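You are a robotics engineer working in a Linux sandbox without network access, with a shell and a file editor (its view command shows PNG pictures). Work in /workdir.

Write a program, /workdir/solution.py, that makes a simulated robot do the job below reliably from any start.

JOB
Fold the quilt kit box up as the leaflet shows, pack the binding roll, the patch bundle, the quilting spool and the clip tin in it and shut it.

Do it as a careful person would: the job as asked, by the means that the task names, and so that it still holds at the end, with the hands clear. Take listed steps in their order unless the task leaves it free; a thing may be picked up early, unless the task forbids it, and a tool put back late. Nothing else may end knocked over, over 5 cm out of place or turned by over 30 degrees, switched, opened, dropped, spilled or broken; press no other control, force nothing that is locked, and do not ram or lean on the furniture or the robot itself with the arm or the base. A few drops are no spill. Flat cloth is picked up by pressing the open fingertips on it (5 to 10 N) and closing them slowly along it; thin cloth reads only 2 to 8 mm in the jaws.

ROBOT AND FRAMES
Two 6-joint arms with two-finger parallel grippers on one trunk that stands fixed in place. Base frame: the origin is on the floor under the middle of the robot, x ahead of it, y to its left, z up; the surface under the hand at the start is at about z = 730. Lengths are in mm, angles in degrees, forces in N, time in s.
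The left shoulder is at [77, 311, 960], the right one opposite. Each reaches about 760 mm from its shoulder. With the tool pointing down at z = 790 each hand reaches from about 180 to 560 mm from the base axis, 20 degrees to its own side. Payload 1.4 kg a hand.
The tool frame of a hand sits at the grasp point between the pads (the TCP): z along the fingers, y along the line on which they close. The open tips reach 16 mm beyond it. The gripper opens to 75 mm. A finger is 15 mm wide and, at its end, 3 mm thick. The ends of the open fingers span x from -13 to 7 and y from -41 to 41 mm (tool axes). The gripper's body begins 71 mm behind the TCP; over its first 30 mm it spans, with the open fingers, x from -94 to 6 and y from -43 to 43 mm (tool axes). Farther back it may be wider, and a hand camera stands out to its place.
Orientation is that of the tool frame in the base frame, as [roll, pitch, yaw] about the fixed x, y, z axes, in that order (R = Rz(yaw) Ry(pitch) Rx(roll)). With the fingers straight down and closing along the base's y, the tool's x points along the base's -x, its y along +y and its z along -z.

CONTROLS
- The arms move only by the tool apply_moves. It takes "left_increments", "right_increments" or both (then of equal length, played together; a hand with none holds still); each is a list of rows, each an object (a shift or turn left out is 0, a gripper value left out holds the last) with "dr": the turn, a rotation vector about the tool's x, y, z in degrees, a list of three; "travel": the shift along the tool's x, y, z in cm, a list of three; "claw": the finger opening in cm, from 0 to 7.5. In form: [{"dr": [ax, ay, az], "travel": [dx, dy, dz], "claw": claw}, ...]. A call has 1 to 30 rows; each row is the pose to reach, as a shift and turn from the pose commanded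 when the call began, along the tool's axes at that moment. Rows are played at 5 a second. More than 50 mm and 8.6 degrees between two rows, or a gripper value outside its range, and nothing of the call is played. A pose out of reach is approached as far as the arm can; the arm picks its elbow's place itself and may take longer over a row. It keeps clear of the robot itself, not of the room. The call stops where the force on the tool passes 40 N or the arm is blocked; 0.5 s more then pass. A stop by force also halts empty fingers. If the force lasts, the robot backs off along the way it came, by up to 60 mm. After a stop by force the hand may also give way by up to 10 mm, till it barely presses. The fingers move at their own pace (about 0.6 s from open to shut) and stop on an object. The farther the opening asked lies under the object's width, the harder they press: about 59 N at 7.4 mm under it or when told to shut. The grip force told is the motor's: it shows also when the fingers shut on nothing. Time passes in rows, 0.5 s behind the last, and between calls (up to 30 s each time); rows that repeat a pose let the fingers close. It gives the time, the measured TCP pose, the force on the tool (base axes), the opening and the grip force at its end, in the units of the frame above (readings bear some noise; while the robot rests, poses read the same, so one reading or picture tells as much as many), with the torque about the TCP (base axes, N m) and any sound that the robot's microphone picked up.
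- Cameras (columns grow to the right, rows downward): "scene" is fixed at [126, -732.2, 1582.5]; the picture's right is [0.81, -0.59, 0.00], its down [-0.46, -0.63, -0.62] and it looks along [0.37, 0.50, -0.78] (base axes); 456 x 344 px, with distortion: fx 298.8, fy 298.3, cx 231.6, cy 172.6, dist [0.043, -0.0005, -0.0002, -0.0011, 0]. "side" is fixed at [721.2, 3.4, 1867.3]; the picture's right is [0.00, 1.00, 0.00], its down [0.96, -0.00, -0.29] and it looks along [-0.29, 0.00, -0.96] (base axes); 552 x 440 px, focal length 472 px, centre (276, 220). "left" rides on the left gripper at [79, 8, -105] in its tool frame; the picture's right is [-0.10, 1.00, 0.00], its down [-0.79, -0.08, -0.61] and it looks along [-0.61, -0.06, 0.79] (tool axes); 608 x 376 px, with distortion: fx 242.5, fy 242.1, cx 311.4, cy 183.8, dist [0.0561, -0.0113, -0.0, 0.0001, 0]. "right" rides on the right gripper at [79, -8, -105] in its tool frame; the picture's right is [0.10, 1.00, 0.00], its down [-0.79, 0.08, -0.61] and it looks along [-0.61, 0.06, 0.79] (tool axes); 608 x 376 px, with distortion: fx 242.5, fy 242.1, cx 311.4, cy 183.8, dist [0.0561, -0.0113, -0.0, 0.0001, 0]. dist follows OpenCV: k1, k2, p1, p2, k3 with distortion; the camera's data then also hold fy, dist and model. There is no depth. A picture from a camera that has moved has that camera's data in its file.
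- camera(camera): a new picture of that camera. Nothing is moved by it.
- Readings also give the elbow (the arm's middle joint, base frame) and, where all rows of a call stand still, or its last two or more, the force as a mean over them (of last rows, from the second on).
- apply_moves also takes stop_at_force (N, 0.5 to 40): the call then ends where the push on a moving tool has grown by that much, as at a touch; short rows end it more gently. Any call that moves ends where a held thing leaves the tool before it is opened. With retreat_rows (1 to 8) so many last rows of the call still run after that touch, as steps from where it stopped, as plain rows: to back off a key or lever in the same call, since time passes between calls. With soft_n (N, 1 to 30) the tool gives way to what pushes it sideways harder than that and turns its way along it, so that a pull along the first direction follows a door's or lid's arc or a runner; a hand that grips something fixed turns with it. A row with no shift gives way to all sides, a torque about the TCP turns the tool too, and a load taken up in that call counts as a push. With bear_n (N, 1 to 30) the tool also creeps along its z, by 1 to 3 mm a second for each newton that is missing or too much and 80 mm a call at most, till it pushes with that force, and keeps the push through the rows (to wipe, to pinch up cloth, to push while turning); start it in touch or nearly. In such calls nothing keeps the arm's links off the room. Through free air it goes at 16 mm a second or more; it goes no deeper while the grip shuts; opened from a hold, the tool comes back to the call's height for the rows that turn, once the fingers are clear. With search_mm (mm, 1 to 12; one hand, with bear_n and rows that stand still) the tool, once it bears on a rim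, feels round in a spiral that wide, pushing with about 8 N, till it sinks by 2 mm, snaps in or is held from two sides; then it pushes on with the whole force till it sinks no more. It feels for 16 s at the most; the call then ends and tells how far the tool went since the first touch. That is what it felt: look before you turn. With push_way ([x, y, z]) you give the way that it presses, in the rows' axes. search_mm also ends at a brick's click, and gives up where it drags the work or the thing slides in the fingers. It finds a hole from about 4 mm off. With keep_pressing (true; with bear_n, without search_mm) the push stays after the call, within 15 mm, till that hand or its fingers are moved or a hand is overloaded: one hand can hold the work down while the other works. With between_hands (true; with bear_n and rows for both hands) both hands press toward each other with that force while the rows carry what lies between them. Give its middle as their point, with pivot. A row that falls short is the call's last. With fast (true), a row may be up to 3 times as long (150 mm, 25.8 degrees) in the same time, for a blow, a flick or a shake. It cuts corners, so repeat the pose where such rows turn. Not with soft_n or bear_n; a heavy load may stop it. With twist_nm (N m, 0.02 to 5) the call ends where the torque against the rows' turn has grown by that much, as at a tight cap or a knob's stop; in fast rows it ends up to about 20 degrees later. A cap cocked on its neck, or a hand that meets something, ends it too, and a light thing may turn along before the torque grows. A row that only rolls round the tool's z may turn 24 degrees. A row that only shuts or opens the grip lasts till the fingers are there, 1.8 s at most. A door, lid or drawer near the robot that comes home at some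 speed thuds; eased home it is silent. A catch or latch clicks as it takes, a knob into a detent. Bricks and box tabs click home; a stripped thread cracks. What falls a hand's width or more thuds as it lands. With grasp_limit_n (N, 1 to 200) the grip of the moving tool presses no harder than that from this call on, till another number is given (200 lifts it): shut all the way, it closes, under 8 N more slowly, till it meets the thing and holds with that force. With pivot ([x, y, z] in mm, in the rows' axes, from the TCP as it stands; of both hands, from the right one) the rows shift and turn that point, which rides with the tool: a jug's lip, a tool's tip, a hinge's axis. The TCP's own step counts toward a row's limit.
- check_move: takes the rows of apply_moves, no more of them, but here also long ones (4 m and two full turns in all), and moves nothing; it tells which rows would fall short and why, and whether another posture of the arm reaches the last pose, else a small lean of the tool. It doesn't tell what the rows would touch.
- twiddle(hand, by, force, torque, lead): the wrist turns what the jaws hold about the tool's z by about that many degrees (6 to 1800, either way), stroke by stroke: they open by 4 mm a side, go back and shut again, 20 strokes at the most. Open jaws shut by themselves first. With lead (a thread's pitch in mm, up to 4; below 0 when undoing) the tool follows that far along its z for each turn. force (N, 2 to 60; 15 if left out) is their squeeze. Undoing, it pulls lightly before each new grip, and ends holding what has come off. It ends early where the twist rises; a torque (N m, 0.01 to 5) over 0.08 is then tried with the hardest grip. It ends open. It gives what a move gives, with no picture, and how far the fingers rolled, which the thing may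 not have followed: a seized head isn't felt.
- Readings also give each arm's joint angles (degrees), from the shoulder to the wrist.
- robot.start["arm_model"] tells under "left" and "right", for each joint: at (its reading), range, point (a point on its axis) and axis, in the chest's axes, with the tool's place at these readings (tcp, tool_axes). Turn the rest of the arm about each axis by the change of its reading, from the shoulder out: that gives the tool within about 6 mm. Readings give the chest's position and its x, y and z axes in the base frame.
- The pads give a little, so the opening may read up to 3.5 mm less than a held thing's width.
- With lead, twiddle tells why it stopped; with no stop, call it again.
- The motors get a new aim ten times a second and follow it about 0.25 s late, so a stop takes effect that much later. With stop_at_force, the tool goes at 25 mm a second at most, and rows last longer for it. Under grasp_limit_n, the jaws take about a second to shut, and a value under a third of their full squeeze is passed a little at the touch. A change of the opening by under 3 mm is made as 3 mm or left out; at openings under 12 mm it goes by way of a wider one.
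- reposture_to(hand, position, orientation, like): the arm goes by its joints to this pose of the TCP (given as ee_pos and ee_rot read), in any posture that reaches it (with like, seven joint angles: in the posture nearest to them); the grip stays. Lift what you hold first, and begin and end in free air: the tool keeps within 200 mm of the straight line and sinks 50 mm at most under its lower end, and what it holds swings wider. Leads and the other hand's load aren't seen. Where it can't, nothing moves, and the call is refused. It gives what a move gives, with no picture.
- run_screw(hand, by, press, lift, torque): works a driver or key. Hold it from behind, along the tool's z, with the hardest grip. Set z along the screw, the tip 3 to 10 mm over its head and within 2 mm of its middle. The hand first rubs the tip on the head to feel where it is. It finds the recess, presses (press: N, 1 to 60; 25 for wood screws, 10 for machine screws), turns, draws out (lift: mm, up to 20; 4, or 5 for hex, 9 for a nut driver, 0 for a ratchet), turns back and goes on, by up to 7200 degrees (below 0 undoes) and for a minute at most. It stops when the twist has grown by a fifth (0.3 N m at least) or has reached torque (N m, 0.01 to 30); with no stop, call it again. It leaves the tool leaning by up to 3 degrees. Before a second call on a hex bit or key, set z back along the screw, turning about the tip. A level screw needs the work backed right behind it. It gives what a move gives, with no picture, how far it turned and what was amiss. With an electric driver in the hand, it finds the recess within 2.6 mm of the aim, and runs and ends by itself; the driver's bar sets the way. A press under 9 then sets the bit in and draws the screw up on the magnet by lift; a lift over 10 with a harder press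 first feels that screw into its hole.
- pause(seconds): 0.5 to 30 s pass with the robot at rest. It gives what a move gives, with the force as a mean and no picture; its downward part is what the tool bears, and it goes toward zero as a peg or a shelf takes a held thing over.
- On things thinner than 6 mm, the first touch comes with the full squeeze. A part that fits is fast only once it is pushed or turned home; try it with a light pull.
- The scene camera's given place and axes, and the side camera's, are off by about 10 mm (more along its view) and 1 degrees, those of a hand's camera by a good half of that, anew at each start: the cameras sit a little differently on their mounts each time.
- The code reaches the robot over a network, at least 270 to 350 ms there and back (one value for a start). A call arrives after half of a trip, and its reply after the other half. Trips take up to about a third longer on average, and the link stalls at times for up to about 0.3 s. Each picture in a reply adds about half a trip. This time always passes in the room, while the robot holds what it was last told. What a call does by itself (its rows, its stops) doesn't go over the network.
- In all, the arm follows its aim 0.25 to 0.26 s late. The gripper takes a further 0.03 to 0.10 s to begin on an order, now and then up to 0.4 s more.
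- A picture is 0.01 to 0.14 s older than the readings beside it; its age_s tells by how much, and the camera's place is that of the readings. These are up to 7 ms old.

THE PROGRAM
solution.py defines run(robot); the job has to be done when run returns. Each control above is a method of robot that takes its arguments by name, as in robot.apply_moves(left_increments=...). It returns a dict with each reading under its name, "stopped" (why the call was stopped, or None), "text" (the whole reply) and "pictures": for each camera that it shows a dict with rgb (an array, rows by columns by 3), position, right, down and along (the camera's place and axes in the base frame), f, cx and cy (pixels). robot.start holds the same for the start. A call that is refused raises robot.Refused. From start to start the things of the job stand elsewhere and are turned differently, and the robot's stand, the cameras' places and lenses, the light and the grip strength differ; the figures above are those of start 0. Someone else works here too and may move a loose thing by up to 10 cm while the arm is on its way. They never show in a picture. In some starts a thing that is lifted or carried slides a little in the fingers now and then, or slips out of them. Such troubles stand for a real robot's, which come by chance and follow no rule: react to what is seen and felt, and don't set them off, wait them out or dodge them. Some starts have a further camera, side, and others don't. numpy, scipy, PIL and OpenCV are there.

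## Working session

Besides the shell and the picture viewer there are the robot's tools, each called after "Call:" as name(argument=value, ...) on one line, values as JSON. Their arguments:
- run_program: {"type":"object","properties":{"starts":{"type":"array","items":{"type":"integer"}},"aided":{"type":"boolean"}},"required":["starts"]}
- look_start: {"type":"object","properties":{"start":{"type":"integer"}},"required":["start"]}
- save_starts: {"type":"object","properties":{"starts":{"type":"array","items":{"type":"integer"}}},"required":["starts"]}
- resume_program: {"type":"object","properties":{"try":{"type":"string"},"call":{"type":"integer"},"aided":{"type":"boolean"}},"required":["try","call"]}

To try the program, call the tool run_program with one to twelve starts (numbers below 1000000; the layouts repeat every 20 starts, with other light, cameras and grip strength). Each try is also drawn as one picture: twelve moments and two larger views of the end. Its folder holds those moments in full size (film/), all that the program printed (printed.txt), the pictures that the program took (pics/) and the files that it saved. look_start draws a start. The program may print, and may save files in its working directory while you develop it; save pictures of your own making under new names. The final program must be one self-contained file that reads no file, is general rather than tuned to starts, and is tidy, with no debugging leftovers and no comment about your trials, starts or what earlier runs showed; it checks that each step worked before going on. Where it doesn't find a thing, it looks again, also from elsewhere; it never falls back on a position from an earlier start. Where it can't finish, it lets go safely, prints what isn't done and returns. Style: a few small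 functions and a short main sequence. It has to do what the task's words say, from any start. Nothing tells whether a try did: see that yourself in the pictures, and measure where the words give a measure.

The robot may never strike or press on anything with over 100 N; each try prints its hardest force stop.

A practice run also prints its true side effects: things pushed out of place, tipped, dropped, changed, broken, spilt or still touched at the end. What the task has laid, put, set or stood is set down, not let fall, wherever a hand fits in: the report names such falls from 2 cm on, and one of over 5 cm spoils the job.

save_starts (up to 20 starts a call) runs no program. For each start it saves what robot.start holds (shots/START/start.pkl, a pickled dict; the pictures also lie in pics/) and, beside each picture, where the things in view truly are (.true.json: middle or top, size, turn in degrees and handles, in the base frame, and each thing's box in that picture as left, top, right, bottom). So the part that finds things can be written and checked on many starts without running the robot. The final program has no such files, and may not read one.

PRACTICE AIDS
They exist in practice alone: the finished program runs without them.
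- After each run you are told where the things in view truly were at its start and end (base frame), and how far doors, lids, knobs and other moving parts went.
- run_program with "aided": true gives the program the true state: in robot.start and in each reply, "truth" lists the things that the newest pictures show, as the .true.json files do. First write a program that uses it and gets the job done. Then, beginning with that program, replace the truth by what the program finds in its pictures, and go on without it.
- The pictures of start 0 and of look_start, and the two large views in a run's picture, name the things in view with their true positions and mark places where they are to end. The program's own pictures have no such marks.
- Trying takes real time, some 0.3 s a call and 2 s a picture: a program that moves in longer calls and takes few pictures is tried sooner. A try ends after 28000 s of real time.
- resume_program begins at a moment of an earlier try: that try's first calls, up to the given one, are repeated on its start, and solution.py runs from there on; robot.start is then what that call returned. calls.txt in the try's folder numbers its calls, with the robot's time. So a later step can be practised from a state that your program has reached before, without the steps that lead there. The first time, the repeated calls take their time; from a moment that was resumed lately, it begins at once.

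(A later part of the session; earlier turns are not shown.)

```bash
cd /workdir && cat src/c_box.py src/c_eye.py src/c_things.py src/c_world.py
```

```text
# The blank lying flat, y toward its front wall: each panel's parent, a point of its crease, its outward way.
CARD = 3.0
CREASES = {'front': ('base', 84.2 * Y, Y), 'top': ('front', 134.2 * Y, Y), 'inner': ('top', 140.9 * Y, Y),
           'back': ('base', -84.2 * Y, -Y), 'lid': ('back', -134.3 * Y, -Y), 'tuck': ('lid', -291.5 * Y, -Y)}
SHAPES = {'base': [(93.5, -84.2), (93.5, 84.2)], 'front': [(94, 84.2), (94, 134.2)],
          'top': [(91.3, 134.2), (91.3, 140.9)], 'inner': [(90.9, 140.9), (87.7, 187.8)],
          'back': [(93.5, -134.3), (93.5, -84.2)], 'lid': [(88.9, -291.5), (88.9, -134.3)],
          'tuck': [(73.2, -334.5), (85.2, -291.5)]}
SHAPES = {name: A(half + [(-x, y) for x, y in half[::-1]]) for name, half in SHAPES.items()}
for mark, sign in (('-', -1), ('+', 1)):
    CREASES['side' + mark] = ('base', 93.5 * sign * X, sign * X)
    CREASES['front ear' + mark] = ('side' + mark, A([118 * sign, 80.8, 0]), Y)
    CREASES['back ear' + mark] = ('side' + mark, A([118 * sign, -80.8, 0]), -Y)
    CREASES['wing' + mark] = ('lid', A([88.9 * sign, -230, 0]), sign * X)
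    for name, shape in {'side': [(93.5, -80.8), (144, -80.8), (144, 80.8), (93.5, 80.8)],
                        'front ear': [(96.7, 80.8), (142.5, 80.8), (142, 120), (131.7, 139.5), (96.7, 139.5)],
                        'back ear': [(96.7, -140.3), (132.3, -140.3), (142, -120.8), (142.5, -80.8), (96.7, -80.8)],
                        'wing': [(88.9, -288.7), (131.5, -272.5), (131.5, -187.7), (115, -159.7), (103, -148),
                                 (88.9, -142)]}.items():
        SHAPES[name + mark] = A(shape)[::sign] * [sign, 1]


def rim(shape, gap=7):
    """Points along a panel's outline, each with the outline's direction."""
    points = []
    for a, b in zip(shape, np.roll(shape, -1, 0)):
        n = int(norm(b - a) / gap)
        points += [[*(a + (b - a) * (i + 0.5) / n), 0, *((b - a) / norm(b - a)), 0] for i in range(n)]
    return A(points)


RIMS = {name: rim(shape) for name, shape in SHAPES.items()}
RIMS['inner'][:, 1] += 3.5 * (RIMS['inner'][:, 1] > 187) * (abs(abs(RIMS['inner'][:, 0]) - 51.5) < 16.5)


class Box:
    """Place of the box and the angles of its creases."""

    def __init__(self, centre, yaw, angles=np.zeros(len(CREASES))):
        self.centre, self.yaw, self.angle = A([centre[0], centre[1], TABLE]), yaw, dict(zip(CREASES, angles))

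    def way(self, v):
        return rot(self.yaw * Z) @ v

    def __call__(self, x, y, z):
        return self.centre + self.way([x, y, z])

    def frames(self, **angles):
        """For each panel, the rotation and shift that take the flat blank's middle plane into the room."""
        frames = {'base': (rot(self.yaw * Z), self.centre + CARD / 2 * Z)}
        for name, (parent, point, out) in CREASES.items():
            (R, p), fold = frames[parent], rot(A([out[1], -out[0], 0]) * angles.get(name, self.angle[name]))
            frames[name] = R @ fold, p + R @ (point - fold @ point)
        return frames

    def rims(self, eye):
        """The panels' outlines as an eye sees them, and steps along them that keep the card on the left."""
        points, steps = [], []
        for name, (R, p) in self.frames().items():
            face = np.sign((eye - p) @ R[:, 2])
            middle, step = p + RIMS[name][:, :3] @ R.T, RIMS[name][:, 3:] @ R.T
            cut_shows = (((eye - middle) * np.cross(step, R[:, 2])).sum(1) > 0) * np.clip((middle[:, 2] - TABLE - 4) / 16, 0, 1)
            points.append(middle + np.outer(0.5 - cut_shows, face * CARD * R[:, 2]))
            steps.append(face * step)
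        return np.vstack(points), np.vstack(steps)

    def covers(self, eye, points):
        """Which lines of sight from an eye through these points meet a panel."""
        met = np.zeros(len(points), bool)
        for name, (R, p) in self.frames().items():
            e, rays, shape = (eye - p) @ R, (points - eye) @ R, SHAPES[name]
            k = (np.sign(e[2]) * CARD / 2 - e[2]) / (rays[:, 2] + 1e-9)
            d, edge = (e + k[:, None] * rays)[:, None, :2] - shape, np.roll(shape, -1, 0) - shape
            met |= (edge[:, 0] * d[..., 1] > edge[:, 1] * d[..., 0]).all(1) & (k > 0)
        return met


class Picture:
    """A hand camera's picture without distortion or colour cast, and how that camera is said to sit on its tool."""

    def __init__(self, data, p, R):
        self.focal, self.middle = A([data['f'], data.get('fy', data['f'])]), A([data['cx'], data['cy']]) - 0.5
        K = np.c_[np.diag([*self.focal, 1])[:, :2], [*self.middle, 1]]
        self.rgb = cv2.undistort(np.asarray(data['rgb'], np.uint8), K, A(data.get('dist', [0.0] * 5))).astype('f4')
        gripper = self.rgb[315:355, 230:390].mean((0, 1))
        self.rgb *= gripper.mean() / gripper
        self.axes = Rotation.from_matrix(R.T @ np.c_[data['right'], data['down'], data['along']]).as_matrix()
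        self.lens = (A(data['position']) - p) @ R

    def pixels(self, points, eye, axes):
        v = (points - eye) @ axes
        return v[..., :2] / np.maximum(v[..., 2:], 1) * self.focal + self.middle

    def colours(self, pixels):
        return cv2.remap(self.rgb, pixels.astype('f4'), None, cv2.INTER_LINEAR)

    def kinds(self, pixels):
        """1 where pixels show card, -1 where they show the table."""
        r, g, b = np.moveaxis(self.colours(pixels), -1, 0)
        return 1 * ((abs(g - r) < 0.1 * r) & (b > 0.8 * r) & (r > 80)) - ((g > 1.16 * r) & (g > 1.04 * b) & (g > 20))

    def edges(self, pixels, normals, reach):
        """How far along its normal from each pixel the card ends, and whether it does within reach."""
        s = np.arange(-reach - 4, reach + 4.1, 0.5)
        line = self.colours(pixels[:, None] + normals[:, None] * s[:, None])
        red, inner, outer, s = line[..., 0], line[:, :-16], line[:, 16:], s[8:-8]
        drop = red[:, 6:-10] - red[:, 10:-6]
        fits = (abs(inner[..., 1] / (inner[..., 0] + 1) - 1) < 0.12) & (inner[..., 2] > 0.78 * inner[..., 0])
        fits &= (drop > 0.2 * inner[..., 0]) & (inner[..., 0] > 60) & (outer[..., 1] > 0)
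        if reach > 3:
            fits &= (outer[..., 1] * inner[..., 0] > 1.15 * outer[..., 0] * inner[..., 1])
        score = drop * fits * (1 - 0.4 * abs(s) / reach)
        best, rows = score.argmax(1), np.arange(len(pixels))
        near = np.clip(best[:, None] + np.arange(-3, 4), 0, len(s) - 1)
        weight = drop[rows[:, None], near].clip(0.01) ** 2
        return (weight * s[near]).sum(1) / weight.sum(1), (score[rows, best] > 0) & (abs(s[best]) < reach)

    def outline(self, box, eye, axes, gap):
        """The box's rim points with no card just beyond them: their numbers, pixels and outward normals."""
        points, steps = box.rims(eye)
        pixels = self.pixels(points, eye, axes)
        along = self.pixels(points + steps, eye, axes) - pixels
        normals = along[:, ::-1] * [-1, 1] / (norm(along)[:, None] + 1e-9)
        free = ((points - eye) @ axes[:, 2] > 40) & (abs(pixels - self.middle) < self.middle).all(1)
        free &= ~box.covers(eye, points + normals @ axes[:, :2].T * gap)
        return np.flatnonzero(free), pixels[free], normals[free]

    def agreement(self, box, eye, axes):
        """How many outline points the picture bears out, and how many it denies."""
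        _, pixels, normals = self.outline(box, eye, axes, 8)
        if not len(pixels):
            return 0, 0
        inside, outside = self.kinds(pixels[:, None] + normals[:, None] * A([[-3], [3]])).T
        return ((inside > 0) & (outside < 0)).sum(), (inside < 0).sum()

    def search(self, box, eye, axes, turns):
        """The place and turn, out of all on the table, at which the box's outline covers most card."""
        corner, cell = box.centre[:2] - 520, 4
        grid = np.dstack([*np.mgrid[:260, :260] * cell + corner[:, None, None], np.full((260, 260), TABLE + CARD)])
        seen = self.kinds(self.pixels(grid, eye, axes)).astype('f4')
        best = -np.inf, None
        for turn in turns:
            shape = np.zeros((200, 200), 'u1')
            for name, (R, p) in Box(box.centre, box.yaw + turn, list(box.angle.values())).frames().items():
                points = p + np.c_[SHAPES[name], SHAPES[name][:, 0] * 0] @ R.T
                points += (points - eye) * (points[:, 2:] - TABLE - CARD) / (eye[2] - points[:, 2:])
                cv2.fillPoly(shape, [np.round((points - box.centre)[:, 1::-1] / cell + 100).astype('i4')], 1)
            wide = cv2.dilate(shape, np.ones((9, 9), 'u1'))
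            band = wide - cv2.erode(shape, np.ones((9, 9), 'u1'))
            score = cv2.matchTemplate(np.pad(seen, 25), (2.0 * shape - 1).astype('f4') * band, cv2.TM_CCORR)
            at = A(np.unravel_index(score.argmax(), score.shape))
            best = max(best, (score.max(), [*(corner + (at + 75) * cell), box.yaw + turn]))
        return best[1]

    def fingertip(self, pixel):
        """The end of the dark finger that points up near a pixel, where it shows against the card."""
        u, v = np.round(pixel).astype(int)
        red = self.rgb[v - 45:v + 45, u - 40:u + 41, 0]
        finger = np.percentile(red[-8:], 10)
        count, labels, stats, _ = cv2.connectedComponentsWithStats((red < 1.45 * finger + 8).astype('u1'), connectivity=4)
        label = np.bincount(labels[-1], minlength=count + 1)[1:].argmax() + 1
        top = stats[min(label, count - 1), cv2.CC_STAT_TOP]
        columns = np.flatnonzero(labels[top] == label)
        if not (6 < top < 75 and 0 < len(columns) < 7 and 8 < columns.mean() < 72):
            return None
        left = int(columns.mean()) - 7
        patch = red[top - 5:top + 6, left:left + 16]
        ground = np.median(patch[:3])
        if patch[:3].min() < max(0.85 * ground, 2.2 * finger) or patch[:, [0, -1]].min() < 0.75 * ground:
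            return None
        dark = ((ground - patch) / (ground - finger)).clip(0, 1)
        dark[dark < 0.15] = 0
        if not dark[4:9].any():
            return None
        middle = dark[4:9].sum(0) @ np.arange(16) / dark[4:9].sum()
        height = dark[:, int(middle):int(middle) + 2].max(1).sum()
        return A([u - 40 + left + middle, v - 45 + top + 5.5 - height])

    def fingertips(self, opening):
        """The ends of the wide open fingers in the tool's frame, each with its pixel."""
        ends = [A([5.6, way * 39.6, 16]) for way in (-1, 1) if opening > 74.4]
        pairs = [(end, self.fingertip(self.pixels(end, self.lens, self.axes))) for end in ends]
        return [pair for pair in pairs if pair[1] is not None]


# Colours as log(red / green), log(blue / green).
HUES = {'spool': (0.24, -0.8), 'roll': (0.55, 0), 'bundle': (-0.22, 0.24), 'tin': (-0.54, -0.26),
        'board': (0.19, -0.32), 'table': (-0.24, -0.13), 'grey': (0, -0.02)}
# Width, length, height, corner radius, and the heights between which the colour shows.
SIZES = {'spool': (28, 28, 34, 14, (3, 21)), 'roll': (48, 48, 30, 24, (1, 30)),
         'bundle': (52, 53, 21, 2, (3, 21)), 'tin': (43, 61, 19, 7, (13, 19))}
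BOARD = 8.0
WAYS = A([heading(a) for a in np.arange(7.5, 360, 15)])


class Thing:
    """One of the things to pack: the middle of its foot, and its turn."""

    def __init__(self, name, foot, yaw):
        self.name, self.foot, self.yaw = name, foot, yaw
        self.width, self.length, self.height, self.corner, self.band = SIZES[name]

    def outline(self):
        core = A([self.width / 2 - self.corner, self.length / 2 - self.corner, 0])
        return self.foot + (np.sign(WAYS) * core + WAYS * self.corner) @ rot(self.yaw * Z).T

    def coloured(self, eye):
        """Points that span what an eye sees of its colour. The spool's wooden end hides the far half of the thread."""
        points = self.outline()
        if self.name == 'spool':
            way = heading(atan(*(eye - self.foot)[1::-1]))
            points = points - np.minimum((points - self.foot) @ way, 0)[:, None] * way
        return np.vstack([points + z * Z for z in self.band])


class Scene:
    """A picture sorted by colour, and where it was taken from."""

    def __init__(self, picture, eye, axes):
        self.picture, self.eye, self.axes = picture, eye, axes
        light = np.log(cv2.GaussianBlur(picture.rgb, (0, 0), 0.8) + 2)
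        self.hues = norm((light[..., ::2] - light[..., 1:2])[:, :, None] - A(list(HUES.values()))).argmin(2)

    def patch(self, hue, z):
        """The pixels of a colour, and the places at a height over the work area that they show."""
        mask = cv2.morphologyEx((self.hues == list(HUES).index(hue)).astype('u1'), cv2.MORPH_OPEN, np.ones((3, 3)))
        pixels = np.argwhere(mask)[:, ::-1]
        rays = np.c_[(pixels - self.picture.middle) / self.picture.focal, np.ones(len(pixels))] @ self.axes.T
        places = self.eye + rays * (z - self.eye[2]) / np.minimum(rays[:, 2:], -1e-3)
        near = (abs(places[:, :2] - [450, 100]) < [290, 380]).all(1)
        return pixels[near], places[near]

    def find(self, name):
        """The thing of that name and how far its outline misses the picture, or None."""
        pixels, places = self.patch(name, TABLE + BOARD + np.mean(SIZES[name][4]))
        if len(pixels) < 40:
            return None
        middle = max(places[::len(places) // 40], key=lambda p: (norm(places - p) < 35).sum())
        for _ in range(3):
            own = norm(places - middle) < SIZES[name][1]
            middle = places[own].mean(0)
        if own.sum() < 40:
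            return None
        on_board = (norm(self.patch('board', TABLE + BOARD)[1] - middle) < 60).sum() > (2 if name == 'spool' else 0.6) * own.sum()
        spans = (pixels[own] @ WAYS[:, :2].T).max(0) + 1.8

        def thing(v):
            return Thing(name, A([v[0], v[1], TABLE + BOARD * on_board]), v[2])

        def misses(v):
            drawn = self.picture.pixels(thing(v).coloured(self.eye), self.eye, self.axes)
            return ((drawn @ WAYS[:, :2].T).max(0) - spans) * norm(middle - self.eye) / self.picture.focal[0]

        best = min((least_squares(misses, [*middle[:2], yaw], loss='soft_l1', max_nfev=20) for yaw in (5, 50, 95, 140)),
                   key=lambda fit: fit.cost)
        return thing(best.x), abs(best.fun).mean()


ARM_DOUBT = A([0.6, 0.8, 0.6, 2.2, 1.5, 2.5, 8, 4, 4, 0.2, 0.5, 5, 4, 7, 0.4, 0.4, 0.4])
SHAKE = A([0.7, 0.7, 0.7, 0.12, 0.12, 0.12])
PARTS = {'right': slice(17, 34), 'left': slice(34, 51)}


class World:
    """One running estimate of the box's place, its creases' angles and the errors of both arms and their cameras."""

    def __init__(self, robot):
        self.robot, self.right, self.left = robot, Arm(robot, 'right'), Arm(robot, 'left')
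        self.x = np.r_[420.0, -190, -12, np.zeros(48)]
        self.P = np.diag(np.r_[100, 100, 30, np.full(14, 0.1), ARM_DOUBT, ARM_DOUBT] ** 2)

    @property
    def box(self):
        return Box(self.x[:2], self.x[2], self.x[3:17])

    def clicks(self):
        return self.left.clicks + self.right.clicks

    def expect(self, crease, angle, doubt=10):
        i = 3 + list(CREASES).index(crease)
        self.x[i], self.P[i], self.P[:, i] = angle, 0, 0
        self.P[i, i] = doubt ** 2

    def loosen(self, mm=8, to=None):
        """Allow for the box having slid, or having been led to a new place."""
        self.P[:3, :3] += np.diag([mm, mm, mm / 4]) ** 2
        if to:
            self.x[:3] = *to.centre[:2], to.yaw

    def camera(self, arm, picture, x):
        error = x[PARTS[arm.side]]
        eye, R = arm.pose(picture.lens + error[11:14], error)
        shake = x[51:] if len(x) > 51 else np.zeros(6)
        return eye + shake[:3], rot(shake[3:]) @ R @ rot(error[14:]) @ picture.axes

    def fit(self, arm, picture, start, P, reaches):
        """The estimate that best joins what was known with the edges and fingertips in a picture."""
        prior, tips = np.r_[start, np.zeros(6)], picture.fingertips(arm.opening)
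        x, known = prior, np.linalg.inv(block_diag(P, np.diag(SHAKE ** 2)))
        for reach in reaches:
            eye, axes = self.camera(arm, picture, x)
            index, pixels, normals = picture.outline(Box(x[:2], x[2], x[3:17]), eye, axes, 8 if reach > 3 else 1.5)
            if len(index) < 20:
                return None
            shift, found = picture.edges(pixels, normals, reach)
            index, edges, normals = index[found], (pixels + shift[:, None] * normals)[found], normals[found]

            def misses(x):
                mount = x[PARTS[arm.side]][11:]
                points = Box(x[:2], x[2], x[3:17]).rims(eye)[0][index]
                off = picture.pixels(points, *self.camera(arm, picture, x)) - edges
                ends = [picture.pixels(p, picture.lens + mount[:3], rot(mount[3:]) @ picture.axes) - uv for p, uv in tips]
                return np.concatenate([(off * normals).sum(1), *ends])

            miss, J, scale = misses(x), np.zeros((len(edges) + 2 * len(tips), 57)), max(reach / 4, 0.8)
            for i in np.r_[:17, PARTS[arm.side], 51:57]:
                J[:, i] = (misses(x + 0.01 * np.eye(57)[i]) - miss) / 0.01
            step, weight = np.zeros(57), np.full(len(miss), 0.3 / scale ** 2)
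            for _ in range(6):
                information = known + J.T * weight @ J
                step = np.linalg.solve(information, known @ (prior - x) - J.T * weight @ miss)
                weight = 1 / (scale ** 2 + (miss + J @ step) ** 2)
            x = x + step
        borne, denied = picture.agreement(Box(x[:2], x[2], x[3:17]), *self.camera(arm, picture, x))
        return x[:51], np.linalg.inv(information)[:51, :51], borne, denied

    def suppose(self, arm, picture, angles, anew):
        """The fit that begins at these crease angles and, if anew, wherever the box is found on the table."""
        x, P = self.x.copy(), self.P.copy()
        x[3:17] = list({**self.box.angle, **angles}.values())
        if anew:
            x[:3] = picture.search(Box(x[:2], x[2], x[3:17]), *self.camera(arm, picture, x), range(-48, 49, 4))
            P[:3, :3] += np.diag([40, 40, 10]) ** 2
        return self.fit(arm, picture, x, P, (36, 20, 10, 5, 3, 3)) or (x, P, 0, 0)

    def look(self, arm, anew=False, guesses=({},)):
        """Bring the estimate up to date with a picture from a hand. False where it doesn't show the box."""
        picture = arm.picture()
        x, P, borne, denied = max((self.suppose(arm, picture, angles, anew) for angles in guesses),
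                                  key=lambda fit: fit[2] - 2 * fit[3])
        seen(self, arm, picture, (x, P, borne, denied))
        if borne < (60 if anew else 14) or denied > 0.2 * borne:
            return False
        self.x, self.P = x, P
        self.right.error, self.left.error = x[PARTS['right']], x[PARTS['left']]
        return True
```

```bash
cd /workdir && cat src/d_fold.py src/e_walls.py
```

```text
WIDTH = {'side': 50.5, 'wing': 42.6, 'tuck': 43, 'inner': 46.9}


class Failed(Exception):
    """A step that could not be done."""


class Crease:
    """Tool poses about a crease that lies on the table: one finger inside it, the other beyond its flap."""

    def __init__(self, box, flap, along, hand):
        _, point, out = CREASES[flap]
        self.out, self.hand = box.way(out), hand
        self.axis = np.cross(self.out, Z)
        self.point = box(*point) + CARD * Z + along * self.axis
        self.width = WIDTH[flap.strip('+-')]

    def axes(self, roll):
        y = self.hand * self.out
        return rot(self.axis * roll) @ np.c_[np.cross(Z, y), y, -Z]

    def inner_tip(self, opening):
        return TIP - self.hand * opening / 2 * Y

    def outer_tip(self, opening):
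        return TIP + self.hand * opening / 2 * Y

    def spot(self, angle, r):
        """A point on the flap's outer face when it stands at an angle."""
        return self.point - CARD / 2 * Z + rot(self.axis * angle) @ (r * self.out - CARD / 2 * Z)

    def most_roll(self, arm, p, at, most):
        return next((roll for roll in range(most, 10, -2) if arm.solve(p, self.axes(roll), at)[1] > 3), 10)


def travel(arm, p, R, over=90, at=TIP, **options):
    """Go up, across and to the place above a point."""
    p0, R0 = arm.aim(at)
    up = max(TABLE + over - p0[2], 0) * Z
    arm.move((p0 + up, R0), (A([p[0], p[1], max(TABLE + over, p[2])]), R), at=at, step=45, turn=7.5,
             free=True, **options)
    arm.restart()


def park(arm):
    travel(arm, A([260, -430 * SIGN[arm.side], 930]), tool(0), 170)


def survey(world, arm, views):
    """Look at the box from several sides, which also shows how the arm and its camera are off."""
    for place, R in views:
        travel(arm, in_reach(world.box(*place)), R, 110, claw=75)
        if not world.look(arm):
            find_again(world, arm)


def review(world, arm, place=(-60, -120, 190), yaw=0, guesses=({},)):
    """Look at the whole box from above."""
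    travel(arm, world.box(*place), tool(yaw), claw=75, grasp_limit_n=200)
    world.loosen()
    if not world.look(arm, guesses=guesses):
        find_again(world, arm)


def aim_at(world, arm, flap, along, hand):
    """Hover over a crease with open fingers, and look till the box is found where the hand expects it."""
    for _ in range(4):
        c = Crease(world.box, flap, along, hand)
        travel(arm, c.point, c.axes(-3), 70, c.inner_tip(c.width + 11), claw=c.width + 11, grasp_limit_n=200)
        world.loosen()
        if not world.look(arm):
            find_again(world, arm)
        elif norm(Crease(world.box, flap, along, hand).point - c.point) < 20:
            return Crease(world.box, flap, along, hand)
    raise Failed('the box does not stay in sight')


def in_reach(p):
    return np.clip(p, [290, -480, TABLE], [440, 480, TABLE + 300])


def find_again(world, arm):
    """Search the table for the box, from one high place after another."""
    for x, y, yaw in {'right': ((-90, 0, 0), (-60, -110, 0), (-40, 70, -30)), 'left': ((-70, 170, -45), (-20, 200, -80))}[arm.side]:
        travel(arm, in_reach(world.box(x, y, 200)), tool(yaw), claw=75, grasp_limit_n=200)
        if world.look(arm, anew=True):
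            return
    raise Failed('the box is not to be seen')


def pinch(arm, c):
    """Press one fingertip on a flap's root and close the other on its edge."""
    wide, root = c.width + 11, c.point - 4 * c.out
    arm.move((root + 8 * Z, c.axes(-3)), at=c.inner_tip(wide), step=20, free=True)
    arm.settle()
    arm.move((root, c.axes(-3)), (root, c.axes(-3), -20 * Z), at=c.inner_tip(wide), step=3)
    arm.move((root, c.axes(-3), -21 * Z - 4.5 * c.out), at=c.inner_tip(c.width), claw=c.width - 24, hold=6,
             grasp_limit_n=15)
    state(arm, 'pinch', c.inner_tip(arm.opening))


def tip_up(arm, c, most):
    """Roll the hand about the pinched flap's root, and let the flap go."""
    wide, root, push = c.width + 11, c.point - 4 * c.out, arm.push
    for roll in np.linspace(0, c.most_roll(arm, root, c.inner_tip(arm.opening), most), 4)[1:]:
        if arm.squeeze < 2 or not arm.move((root, c.axes(roll), push), at=c.inner_tip(arm.opening), turn=3, hold=0):
            break
    state(arm, f'roll {roll:.0f}', c.inner_tip(arm.opening))
    arm.move((root, arm.aim()[1], push / 3, wide), (root + 10 * Z, c.axes(0), 0, wide), at=c.inner_tip, hold=0,
             grasp_limit_n=200)


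def clamp(arm, c, angle):
    """Shut on a half raised flap, rising so that its edge stays put on the pad."""
    deep, root = c.width * sin(angle) - 5, c.point - 2 * c.out + 4 * Z
    wide, R = c.width * cos(angle) + 17, c.axes(0)
    arm.move((root + 8 * Z, R, 0, wide), at=c.inner_tip, step=20, free=True)
    arm.settle()
    arm.move((root, R, 0, wide), (root, R, 0, wide - 15),
             *[(root + (c.width * sin(a) - deep - 4) * Z, R, -Z, deep * cos(a) / sin(a))
               for a in np.linspace(angle + 6, atan(deep, 12), 6)], at=c.inner_tip, grasp_limit_n=60)
    arm.move((root + (c.width - deep - 4) * Z, R, -Z), claw=0, step=3, hold=4)
    state(arm, f'clamp {angle:.0f}')
    return 1 < arm.opening < 6


def overbend(arm, c, roll):
    """Keep a flap that is held by its faces bent far over, so that it springs back no farther than upright."""
    hinge = c.point - CARD / 2 * Z
    at = TIP + (arm.pose()[0] - hinge)[2] * Z
    shift = next((d for d in range(0, 80, 5) if arm.solve(hinge + d * c.out, c.axes(roll), at)[1] > 2), 80)
    nearer = hinge + shift * c.out
    arm.move((hinge + Z, c.axes(0)), at=at, step=15, turn=3)
    state(arm, 'dragged', at)
    arm.move((hinge, c.axes(0.25 * roll), -Z), (nearer, c.axes(0.73 * roll), -2 * Z), (nearer, c.axes(roll), -5 * Z), at=at, step=12, turn=4)
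    state(arm, f'bend {roll} {norm(nearer-hinge):.0f}', at)
    arm.wait(20)
    state(arm, 'held', at)
    arm.move((nearer + Z, c.axes(roll / 2)), (hinge + 2 * Z, c.axes(roll / 6)), (hinge + Z, c.axes(0)), at=at, step=12, turn=5)
    arm.settle(2)
    state(arm, 'back', at)
    arm.grip(36)
    let_go(arm, 50)
    state(arm, 'done')


def lift_flap(world, arm, flap, along, hand, goal):
    """Tip a flap up stroke by stroke till it rests at an angle. Leaves the hand above it."""
    for _ in range(12):
        c = aim_at(world, arm, flap, along, hand)
        angle = world.box.angle[flap]
        if angle > goal:
            return c
        pinch(arm, c)
        tip_up(arm, c, 48 if goal - angle > 25 or goal > 25 else 30)
        world.expect(flap, angle + 12)
        goal -= angle > goal - 8
    raise Failed(f'the {flap} does not come up')


def grip_flap(world, arm, flap, along, hand):
    """Take a flap by its faces, which stands it upright."""
    for _ in range(3):
        c = lift_flap(world, arm, flap, along, hand, 31 if flap == 'tuck' else 35)
        if clamp(arm, c, max(world.box.angle[flap], 37)):
            return
        world.expect(flap, 35)
    raise Failed(f'the {flap} could not be gripped')


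def raise_flap(world, arm, flap, along, hand, roll=62, goal=None):
    grip_flap(world, arm, flap, along, hand)
    world.loosen(to=goal)
    overbend(arm, Crease(world.box, flap, along, hand), roll)
    world.expect(flap, 0.65 * (roll + 75), 2)
    for ear in (name for name, (parent, _, _) in CREASES.items() if parent == flap):
        world.expect(ear, -16, 8)




def slant(arm, points, toward, least, yaw=None, room=12):
    """Tool axes with the tip swung toward a heading, by as little as it takes to reach all the points."""
    yaw = toward - 90 * SIGN[arm.side] if yaw is None else yaw
    tilt = next((t for t in range(least, 50, 3) if min(arm.solve(p, tool(yaw, t, toward))[1] for p in points) > room), 50)
    print('slant', tilt)
    return tool(yaw, tilt, toward)


def hold(arm, p, R, push=-16 * Z, clear=7):
    """Press on the card with the shut fingers, lightly till it is known to bear them."""
    travel(arm, p, R, claw=0, grasp_limit_n=30)
    arm.move((p + clear * Z, R), step=25, free=True)
    arm.settle(1.5)
    for stops in ([(p, R), (p, R, -3 * Z), (p, R, -7 * Z)], [(p, R, push)]):
        arm.move(*stops, step=4)
        state(arm, 'hold')
        if norm(arm.pose()[0] - p) > 12:
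            raise Failed('the box gives way under the finger')


def let_go(arm, up=90):
    p, R = arm.aim()
    arm.move((p, R), (p + up * Z, R), hold=0)


def fold_ear(world, arm, ear, most, toward, least, yaw=None):
    """Sweep an ear round with the shut fingers, rising so that it does not scrape on the floor of the box."""
    box, (side, point, out) = world.box, CREASES[ear]
    end, hand, middle = out[1], np.sign(point[0]), 97
    stops = [(box(hand * (middle + 42), end * 120, 16), 0), (box(hand * (middle + 15), end * 126, 16), 0)]
    for a in range(0, most + 1, 15):
        r = 46 - min(a, 120) / 25
        stops.append((box(hand * (middle - r * sin(a)), end * (82 + r * cos(a)), np.interp(a, [0, 60, 75, 120], [16, 25, 25, 15])),
                      box.way([-hand * cos(a), -end * sin(a), 0]) * min(a / 60 + 0.3, 1.5)))
    R = slant(arm, [p for p, _ in stops], toward, least, yaw)
    travel(arm, stops[0][0], R, claw=0, grasp_limit_n=30)
    arm.move((stops[0][0], R), step=20, free=True)
    arm.settle(2)
    for i in range(1, len(stops), 2):
        arm.move(*[(p, R, push) for p, push in stops[i:i + 2]], hold=0)
        state(arm, ear)
    away = box(hand * 52, end * 118, 16)
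    arm.move((box(hand * 56, end * 62, 15), R), (box(hand * 52, end * 90, 15), R), (away, R), (away + 65 * Z, R))
    state(arm, 'up')
    world.expect(ear, 0.58 * (most - 13))


def straddle(arm, box, hand):
    """Press one finger on the floor of the box, and hold a side upright with the other."""
    p, R = box(hand * 42, -45, CARD), rot(box.way(20 * X)) @ tool(box.yaw + 90)
    at = lambda opening: TIP + hand * opening / 2 * Y
    travel(arm, p, R, 80, at(75), claw=75, grasp_limit_n=200)
    arm.move((p + 7 * Z, R), at=at, step=25, free=True)
    arm.settle(2)
    arm.move((p, R), (p, R, -20 * Z), at=at, step=4)
    arm.move((p, R, -20 * Z, 54.5), at=at)
    state(arm, 'straddle', at(arm.opening))


def release(arm, hand):
    at = lambda opening: TIP + hand * opening / 2 * Y
    p, R = arm.aim(at(arm.opening))
    arm.move((p, R, arm.push, 72), (p, R, 0, 72), (p + 75 * Z, R, 0, 72), at=at, hold=0)


def squeeze(arm, hand, opening):
    at = lambda opening: TIP + hand * opening / 2 * Y
    arm.move((*arm.aim(at(arm.opening)), arm.push, opening), at=at)


def lead(arm, box, x, R, path, at):
    """Push along a path across the front wall: rows of y, z, the change of the load, and the opening."""
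    for y, z, more_y, more_z, opening in path:
        arm.bear(box(x, y, z), R, opening, at=at, more=box.way([0, more_y, more_z]), most=16, hold=0, step=12)
        state(arm, f'want {y:.0f} {z} {arm.push}', at(arm.opening))


# The upper fingertip's way over the front wall: y, z, the hand's tilt, its opening, and the load along y and z.
ROLL = [(178, 7, 38, 0, -1, 0), (171, 9, 38, 0, -3.5, 0), (166, 16, 38, 0, -4, 1), (157, 24, 38, 0, -3.2, 2),
        (143, 35, 38, 0, -1.4, 2), (134, 46, 38, 0, -1.9, 1.7), (123, 55, 42, 20, -2.3, 0.7), (111, 62, 46, 42, -2.5, -0.8),
        (98, 68, 50, 42, -2.7, -0.8), (84, 73, 52, 42, -2.8, -0.6), (72, 75, 52, 42, -3, -0.6), (61, 75, 52, 42, -4, -1.5),
        (55, 70, 47, 44, -3.5, -4), (52, 62, 41, 44, -2.5, -6), (52, 53, 37, 43, -2, -6.5), (53, 46, 35, 41, -2, -6.5),
        (53, 46, 35, 41, -2, -6.5)]


def roll_front(world):
    """Push the front wall up, and keep it so with one finger while the other folds the inner wall over it.

    False if that finger slips off.
    """
    arm, box, at = world.left, world.box, lambda opening: TIP + (opening / 2 + 2) * Y
    start, R, load = box(-56, 196, 7), tool(-165, 38, -78), np.zeros(3)
    travel(arm, start, R, claw=0, grasp_limit_n=200)
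    arm.move((start, R), at=at, step=20, free=True)
    arm.settle()
    state(arm, 'start', at(0))
    squeeze(world.right, 1, 74)
    for i, (y, z, tilt, opening, *force) in enumerate(ROLL):
        if i == 10:
            squeeze(world.right, 1, 53)
        more, load = box.way([0, *force]) - load, box.way([0, *force])
        arm.bear(box(-56, y, z), tool(-165, tilt, -78), opening, at=at, more=more, most=14, hold=0, step=12)
        state(arm, f'want {y:.0f} {z:.0f} {arm.push}', at(arm.opening))
        if i in (13, 14) and arm.push[2] > -2.5:
            return False
    arm.move((arm.pose(at(41))[0], arm.aim()[1], -3 * Z), at=at(41))
    state(arm, 'eased', at(41))
    return True


def take_over(world):
    """Put the right hand's fingers astride the rolled wall, so that the left hand can leave it."""
    arm, before, x = world.right, world.left.pose()[0], 18
    release(arm, 1)
    world.left.wait(0.5)
    world.x[:2] += (world.left.pose()[0] - before)[:2]
    box = world.box
    R, at = rot(box.way(12 * Y)) @ tool(box.yaw, 16, box.yaw + 90), lambda opening: TIP + opening / 2 * Y
    travel(arm, box(x, 55, 90), R, at=at(44), claw=44, grasp_limit_n=200)
    arm.move((box(x, 93, 85), R), (box(x, 93, 70), R), at=at, free=True)
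    arm.settle()
    state(arm, 'over', at(44))
    lead(arm, box, x, R, [(93, 54, 0, -2, 44), (92, 42, 0, -1, 42), (90, 37, 0, 0, 40)], at)
    p, Q = world.left.pose()
    if arm.pose(at(arm.opening))[0][2] > TABLE + 49:
        raise Failed('the rolled wall is not between the fingers')
    world.left.move((p + A([0, 3, 8]), Q), (p + A([0, 15, 35]), Q), (p + A([0, 60, 70]), Q), (p + A([20, 170, 110]), Q))
    state(world.left, 'left up')


def lock_front(world):
    """Close the rolled wall in the right hand, and press it down with both till its tabs click."""
    left, right, box = world.left, world.right, world.box
    R, Q, clicks = tool(box.yaw, -12), tool(-165, 46, -86), world.clicks()
    lead(right, box, 18, R, [(86, 24, 0, 0, 33), (86, 22, 0, 1, 27), (86, 22, 0, 1, 20), (86, 22, 0, 1, 13)],
         lambda opening: TIP + opening / 2 * Y)
    right.grip(7.2)
    state(right, 'shut')
    p = right.pose()[0]
    right.move((p, R, -6 * Z))
    ridge = A([p[0], p[1], TABLE + 54])
    beside = ridge + box.way([max(-86, 318 - ridge[0]), -14, -2])
    hold(left, beside, Q, -23 * Z, 20)
    for force in (18, 24, 28, 31, 31):
        right.move((p, R, -force * Z), hold=10)
        state(right, f'press {force}')
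        if world.clicks() > clicks:
            break
    let_go(left, 20)
    left.move((beside + box.way([0, 104, 62]), Q))
    right.move((right.pose()[0], R))
    leave_wall(right)
    hold(right, ridge - box.way([18, 1, 0]), tool(box.yaw + 75), -29 * Z)
    right.wait(8)
    state(right, 'ridge')
    let_go(right, 30)
    if world.clicks() == clicks:
        raise Failed('the front wall does not lock')
```

```bash
cd /workdir && cat src/f_lid.py src/g_pack.py
```

```text
FORK = 35


def take_wall(arm, box, x, lean):
    """Grip the doubled front wall by its faces."""
    p, R = box(x, 81, 22), tool(box.yaw, lean)
    travel(arm, p, R, claw=40, grasp_limit_n=200)
    arm.move((p, R), free=True)
    arm.settle()
    arm.move((p, R, 0, 14), (p, R, 0, 0), hold=4, grasp_limit_n=40)
    state(arm, 'wall')


def leave_wall(arm):
    arm.move((*arm.pose(), 0, 44))
    let_go(arm, 70)


def shift_box(world, arm, goal, x=0, lean=0):
    """Draw the box to a place by its front wall, and keep hold of it."""
    take_wall(arm, world.box, x, lean)
    arm.move((goal(x, 81, 22), tool(goal.yaw, lean)), step=12, turn=2)
    arm.settle(2)
    world.loosen(to=goal)
    state(arm, 'shifted')


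def flatten_ear(world, hand):
    """Squeeze a back ear against its side wall, so that it springs back no farther than the back wall's crease."""
    arm, box = world.right, world.box
    R, at = rot(box.way(20 * X)) @ tool(box.yaw + 90), lambda opening: TIP - hand * opening / 2 * Y
    travel(arm, box(hand * 110, -122, 24), R, at=at(55), claw=55, grasp_limit_n=200)
    arm.move((box(hand * 110, -122, 24), R), at=at, free=True)
    arm.settle()
    for x, y, opening in ((110, -90, 55), (109, -68, 50), (100, -58, 32), (96, -54, 18), (95, -54, 9)):
        arm.move((box(hand * x, y, 24), R, 0, opening), at=at, step=12)
        state(arm, 'ear', at(arm.opening))
    arm.move(*[(box(hand * x, y, z), R, 0, 48) for x, y, z in ((106, -62, 24), (108, -100, 40), (108, -110, 80))], at=at)
    state(arm, 'ear', at(arm.opening))
    world.expect('back ear' + '-+'[hand > 0], 90)


def raise_lid(world):
    """Swing the back wall and the lid upright by a wing, which turns between the pads."""
    arm, at = world.right, TIP - 8 * Z
    aim_at(world, arm, 'wing+', -5, -1)
    box = world.box

    def pose(angle, r=28):
        R, p = box.frames(back=angle, lid=0, **{'wing+': 91})['wing+']
        return p + R @ [88.9 + r, -225, 0], rot(box.way((20 - 0.5 * angle) * X)) @ tool(box.yaw + 90)

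    arm.move(pose(0), at=at, claw=30, free=True)
    arm.settle()
    arm.grip(0, 15)
    state(arm, 'wing', at)
    for angle in range(8, 100, 11):
        arm.bear(*pose(angle), at=at, most=4, hold=0)
        state(arm, f'lid {angle}', at)
    for angle in (75, 55, 40):
        arm.move(pose(angle), at=at, hold=0)
        state(arm, f'lid {angle}', at)
    arm.grip(70)
    arm.move(pose(40, r=90), at=at)
    state(arm, 'off')
    world.expect('back', 35)
    world.expect('lid', 0, 10)


def on_lid(box, angle):
    """Place and axes of a fingertip behind the lid when that has swung by an angle."""
    R, p = box.frames(back=min(angle, 89), lid=max(angle - 89, 0))['lid']
    lean = np.interp(angle, [30, 80, 115, 135], [8, 35, 35, 25])
    slope = max(angle, 110 - lean)
    return p + R @ [0, -293, -CARD / 2] + box.way([0, 35 * cos(slope), -35 * sin(slope)]), tool(box.yaw, lean, box.yaw + 90)


def on_tuck(box, rise, bend):
    """A point on the tuck's outer face, by how the lid rises and how the tuck is bent."""
    y = -84.2 + 157.2 * cos(rise) + 31 * cos(bend - rise) + CARD / 2 * sin(bend - rise)
    return box(0, y, 51.6 + 157.2 * sin(rise) - 31 * sin(bend - rise) + CARD / 2 * cos(bend - rise))


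def swing_lid(arm, box):
    """Push the lid over from behind till its wings are inside the walls."""
    start = box.angle['back'] + box.angle['lid']
    p, R = on_lid(box, start)
    travel(arm, p - box.way(30 * Y), R, 210, claw=0, grasp_limit_n=30)
    arm.move((p - box.way(30 * Y), R), free=True)
    for angle in [*np.linspace(start, 125, 7), 134, 142, 150]:
        short = arm.bear(*on_lid(box, angle), most=6, hold=0)
        state(arm, f'shut {angle:.0f} {short} {arm.push}')
        if norm(short) > 18:
            raise Failed('the lid is stuck')


def back_up(arm, box):
    """Stand the open fingers on the table behind the box."""
    p, R = box(0, -95, 3), tool(box.yaw + 90, 30)
    arm.move((arm.pose()[0] + box.way([0, -25, 25]), arm.aim()[1]), (box(0, -135, 110), R), claw=70)
    arm.move((box(0, -125, 15), R), (p + 6 * Z, R), free=True)
    arm.settle(1.5)
    arm.move((p, R), (p, R, -14 * Z), step=4)
    state(arm, 'back')


def lead_tuck(arm, box, R):
    """Bend the tuck with one fingertip while the other keeps the lid down, and lower it behind the front wall.

    False if it lands on the wall.
    """
    at = TIP + FORK / 2 * Y
    for rise, bend, more in ((27, 78, 2.5), (27, 93, 2), (26, 102, 0.5), (25, 102, 0), (21, 102, -0.5), (17, 102, -0.5), (12, 100, 0)):
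        short = arm.bear(on_tuck(box, rise, bend), R, at=at, more=box.way(-more * Y), step=8)
        state(arm, f'tuck {rise} {bend} {short} {arm.push}', at)
        if rise < 20 and short @ box.way(-Y) > 5:
            return False
    return True


def press_lid(arm, box):
    """Swing the lower finger clear of the front wall, and press the lid down flush with the upper one."""
    at, R, force = lambda opening: TIP - opening / 2 * Y, tool(box.yaw, 25, box.yaw - 90), 2
    p = arm.pose(at(arm.opening))[0]
    arm.move((p, R, -force * Z, FORK), (p, R, -force * Z, 56), at=at, turn=4)
    state(arm, 'clear', at(56))
    for z in (70, 60, 55, 54, 54, 54):
        arm.move((A([*p[:2], TABLE + z]) + box.way(3 * Y), R, box.way([0, force / 3, -force])), at=at, step=8)
        state(arm, f'press {arm.push}', at(56))
        height = arm.pose(at(56))[0][2] - TABLE
        force = np.clip(force + (height - z) / 4, 0, 14)
        if height < 55.5:
            arm.move((A([*p[:2], TABLE + 51]) + box.way(3 * Y), R, box.way([0, 1.5, -4])), at=at)
            arm.wait(25)
            state(arm, 'down', at(56))
            return True
    return False


def rest_on_tuck(arm, box, R):
    arm.move((on_tuck(box, 31, 54), R, 0, FORK), (on_tuck(box, 27, 63), R, -1.3 * Z, FORK),
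             at=lambda opening: TIP + opening / 2 * Y, step=8)
    state(arm, 'on tuck', TIP + FORK / 2 * Y)


def push_shut(world):
    """Push the lid over, lead its tuck in behind the front wall and press it down."""
    left, right, box = world.left, world.right, world.box
    R = tool(box.yaw, 48, box.yaw - 90)
    hold(left, box(0, 80, 54), R, box.way([0, -3, -16]))
    swing_lid(right, box)
    left.move(left.aim(), (box(0, 125, 85), R), hold=0)
    left.move((box(0, 120, 140), R), (on_tuck(box, 35, 54), R), at=TIP + FORK / 2 * Y, claw=FORK)
    rest_on_tuck(left, box, R)
    back_up(right, box)
    for _ in range(4):
        if lead_tuck(left, box, R) and press_lid(left, box):
            break
        rest_on_tuck(left, box, R)
    let_go(left, 60)
    right.move(right.aim(), (box(0, -135, 30), right.aim()[1]), (box(0, -170, 150), right.aim()[1]))


def shut_lid(world):
    box = world.box
    travel(world.left, box(-20, 130, 110), tool(box.yaw - 20, 40, box.yaw - 85), claw=75, grasp_limit_n=200)
    world.loosen(3)
    world.look(world.left)
    push_shut(world)
    park(world.left)
    for crease, angle, doubt in (('back', 88, 3), ('lid', 91, 10), ('tuck', 87, 5)):
        world.expect(crease, angle, doubt)
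    review(world, world.right, (-110, -30, 250), guesses=[{}, {'lid': 78}, {'lid': 55, 'tuck': 50},
                                                          {'back': 55, 'lid': 45, 'tuck': 50}])
    if world.box.angle['back'] + world.box.angle['lid'] < 174:
        raise Failed('the lid does not stay shut')


SPOTS = {'spool': (35, -30), 'roll': (-37, -32), 'bundle': (37, 30), 'tin': (-38, 29)}
LOOKOUTS = [((420, 300, 940), -90, 20), ((420, 170, 940), -90, 20), ((420, 420, 930), -75, 20),
            ((390, 150, 930), -10, 25), ((330, 30, 920), -60, 20)]


def view(world, arm):
    picture = arm.picture()
    scene = Scene(picture, *world.camera(arm, picture, world.x))
    things = {name: found for name in SIZES for found in [scene.find(name)] if found}
    shown(things)
    return scene, things


def spot_things(world, wanted):
    """Look from one place after another till the wanted things have been seen well. Gives all that were seen."""
    best = {}
    for place, yaw, tilt in LOOKOUTS:
        travel(world.left, A(place), tool(yaw, tilt), 110, claw=75, grasp_limit_n=200)
        for name, found in view(world, world.left)[1].items():
            best[name] = min(found, best.get(name, found), key=lambda pair: pair[1])
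        if all(name in best and best[name][1] < 4 for name in wanted):
            break
    return {name: thing for name, (thing, _) in best.items()}


def free_limit(world):
    """The y up to which the table is free of the things and their board."""
    for place, yaw, tilt in (((350, 150, 960), -30, 15), *LOOKOUTS):
        travel(world.left, A(place), tool(yaw, tilt), 110, claw=75, grasp_limit_n=200)
        scene, things = view(world, world.left)
        outlines = [thing.outline() for thing, miss in things.values() if miss < 5]
        if len(outlines) > 1:
            board, places = scene.patch('board', TABLE + BOARD)[1], np.vstack(outlines)
            places = np.vstack([places, board[norm(board[:, None] - places[::4]).min(1) < 80]])
            print('limit', places[:, 1].min())
            return places[:, 1].min()
    raise Failed('the things to pack are not to be seen')


def grip_point(thing, lean):
    """The point between the fingers that is to lie in the middle of a thing."""
    return TIP - (thing.height / 2 - 4 - lean / 10) / cos(lean) * Z


def choose_grip(arm, thing, things):
    """The turn and lean of a hand that reaches a thing with its fingers clear of the others."""
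    middle, options = thing.foot + thing.height / 2 * Z, []
    others = [other.outline() for other in things.values() if other.name != thing.name]
    for yaw in (thing.yaw + np.arange(90, 450, {'bundle': 90, 'tin': 180}.get(thing.name, 15)) + 180) % 360 - 180:
        for lean in (22, 31, 12, 2):
            R = tool(yaw, lean)
            room = min(arm.solve(middle - back * R[:, 2], R)[1] for back in (0, 70))
            fingers = A([middle + x * heading(yaw) + y * (thing.width / 2 + 12) * R[:, 1] for x in (-18, 14) for y in (-1, 1)])
            clear = min([20] + [norm((other[:, None] - fingers)[..., :2]).min() for other in others])
            nearest = min((middle + R @ part)[0] for part in ([100, 0, -140], [-90, 0, -100]))
            options.append((2 * min(room - 12, 0) + min(nearest - 205, 0) + clear - abs(yaw + 60) / 30 - abs(lean - 22) / 2, yaw, lean))
    for _, yaw, lean in sorted(options, reverse=True)[:8]:
        R = tool(yaw, lean)
        if arm.reaches((arm.aim()[0] + 20 * Z, between(arm.aim()[1], R, 0.5)), (middle - 70 * R[:, 2], R), (thing.foot, R)):
            return yaw, lean
        print('no grip', yaw, lean)
    return max(options)[1:]


def pick(world, name, things):
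    """Hover till a thing is seen where the hand expects it, and take it. Gives the hand's lean if it is held."""
    arm = world.left
    for _ in range(4):
        thing = things[name]
        R = tool(*choose_grip(arm, thing, things))
        travel(arm, thing.foot + thing.height / 2 * Z - 70 * R[:, 2], R, 75, claw=75, grasp_limit_n=200)
        seen = view(world, arm)[1]
        things.update({key: found for key, (found, miss) in seen.items() if miss < 3 or key == name})
        if name not in seen:
            return None
        if norm(things[name].foot - thing.foot) < 15:
            break
    thing = things[name]
    yaw, lean = choose_grip(arm, thing, things)
    R, at, middle = tool(yaw, lean), grip_point(thing, lean), thing.foot + thing.height / 2 * Z
    arm.move((middle - 70 * R[:, 2], R), (middle - 36 * R[:, 2], R), at=at, claw=min(thing.width + 22, 73), free=True)
    arm.settle(1.5)
    if arm.move((middle, R), at=at, step=12):
        state(arm, f'down {yaw:.0f} {lean}', at)
        arm.grip(0, 16)
    arm.move((middle + 25 * Z, R), at=at, step=12)
    state(arm, 'gripped', at)
    return lean if holds(arm, thing) else None


def holds(arm, thing):
    return thing.width - 12 < arm.opening < thing.width + 9


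def put(world, thing, lean):
    """Set a thing, which was taken with this lean of the hand, down on its spot in the box."""
    arm, box, at = world.left, world.box, grip_point(thing, lean)
    middle = box(*SPOTS[thing.name], CARD + thing.height / 2)
    R = slant(arm, [middle, middle + 65 * Z], box.yaw - 90, lean, box.yaw - 90, room=4)
    travel(arm, middle, R, 72 + thing.height / 2, at)
    if not holds(arm, thing):
        return
    arm.move((middle + 14 * Z, R), at=at, step=20, free=True)
    arm.settle(1.5)
    arm.move((middle, R), (middle, R, -3 * Z), at=at, step=4)
    state(arm, 'set', at)
    arm.move((arm.pose(at)[0], R), at=at)
    arm.grip(thing.width + 14)
    let_go(arm, 80)


def inside(box, things):
    return {name for name, thing in things.items() if (abs((thing.foot - box.centre) @ rot(box.yaw * Z))[:2] < 78).all()}


def packed(world):
    """The names of the things that are seen inside the box."""
    box = world.box
    travel(world.left, box(-45, 135, 185), tool(box.yaw - 60, 20), 110, claw=75, grasp_limit_n=200)
    return inside(box, {name: thing for name, (thing, _) in view(world, world.left)[1].items()})


def pack(world):
    done = set()
    for _ in range(4):
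        left = [name for name in SPOTS if name not in done]
        things = spot_things(world, left)
        for name in left:
            lean = name in things and name not in inside(world.box, things) and pick(world, name, things)
            if lean:
                put(world, things.pop(name), lean)
        done = packed(world)
        if len(done) == len(SPOTS):
            return
    raise Failed('not in the box: ' + ', '.join(name for name in SPOTS if name not in done))
```

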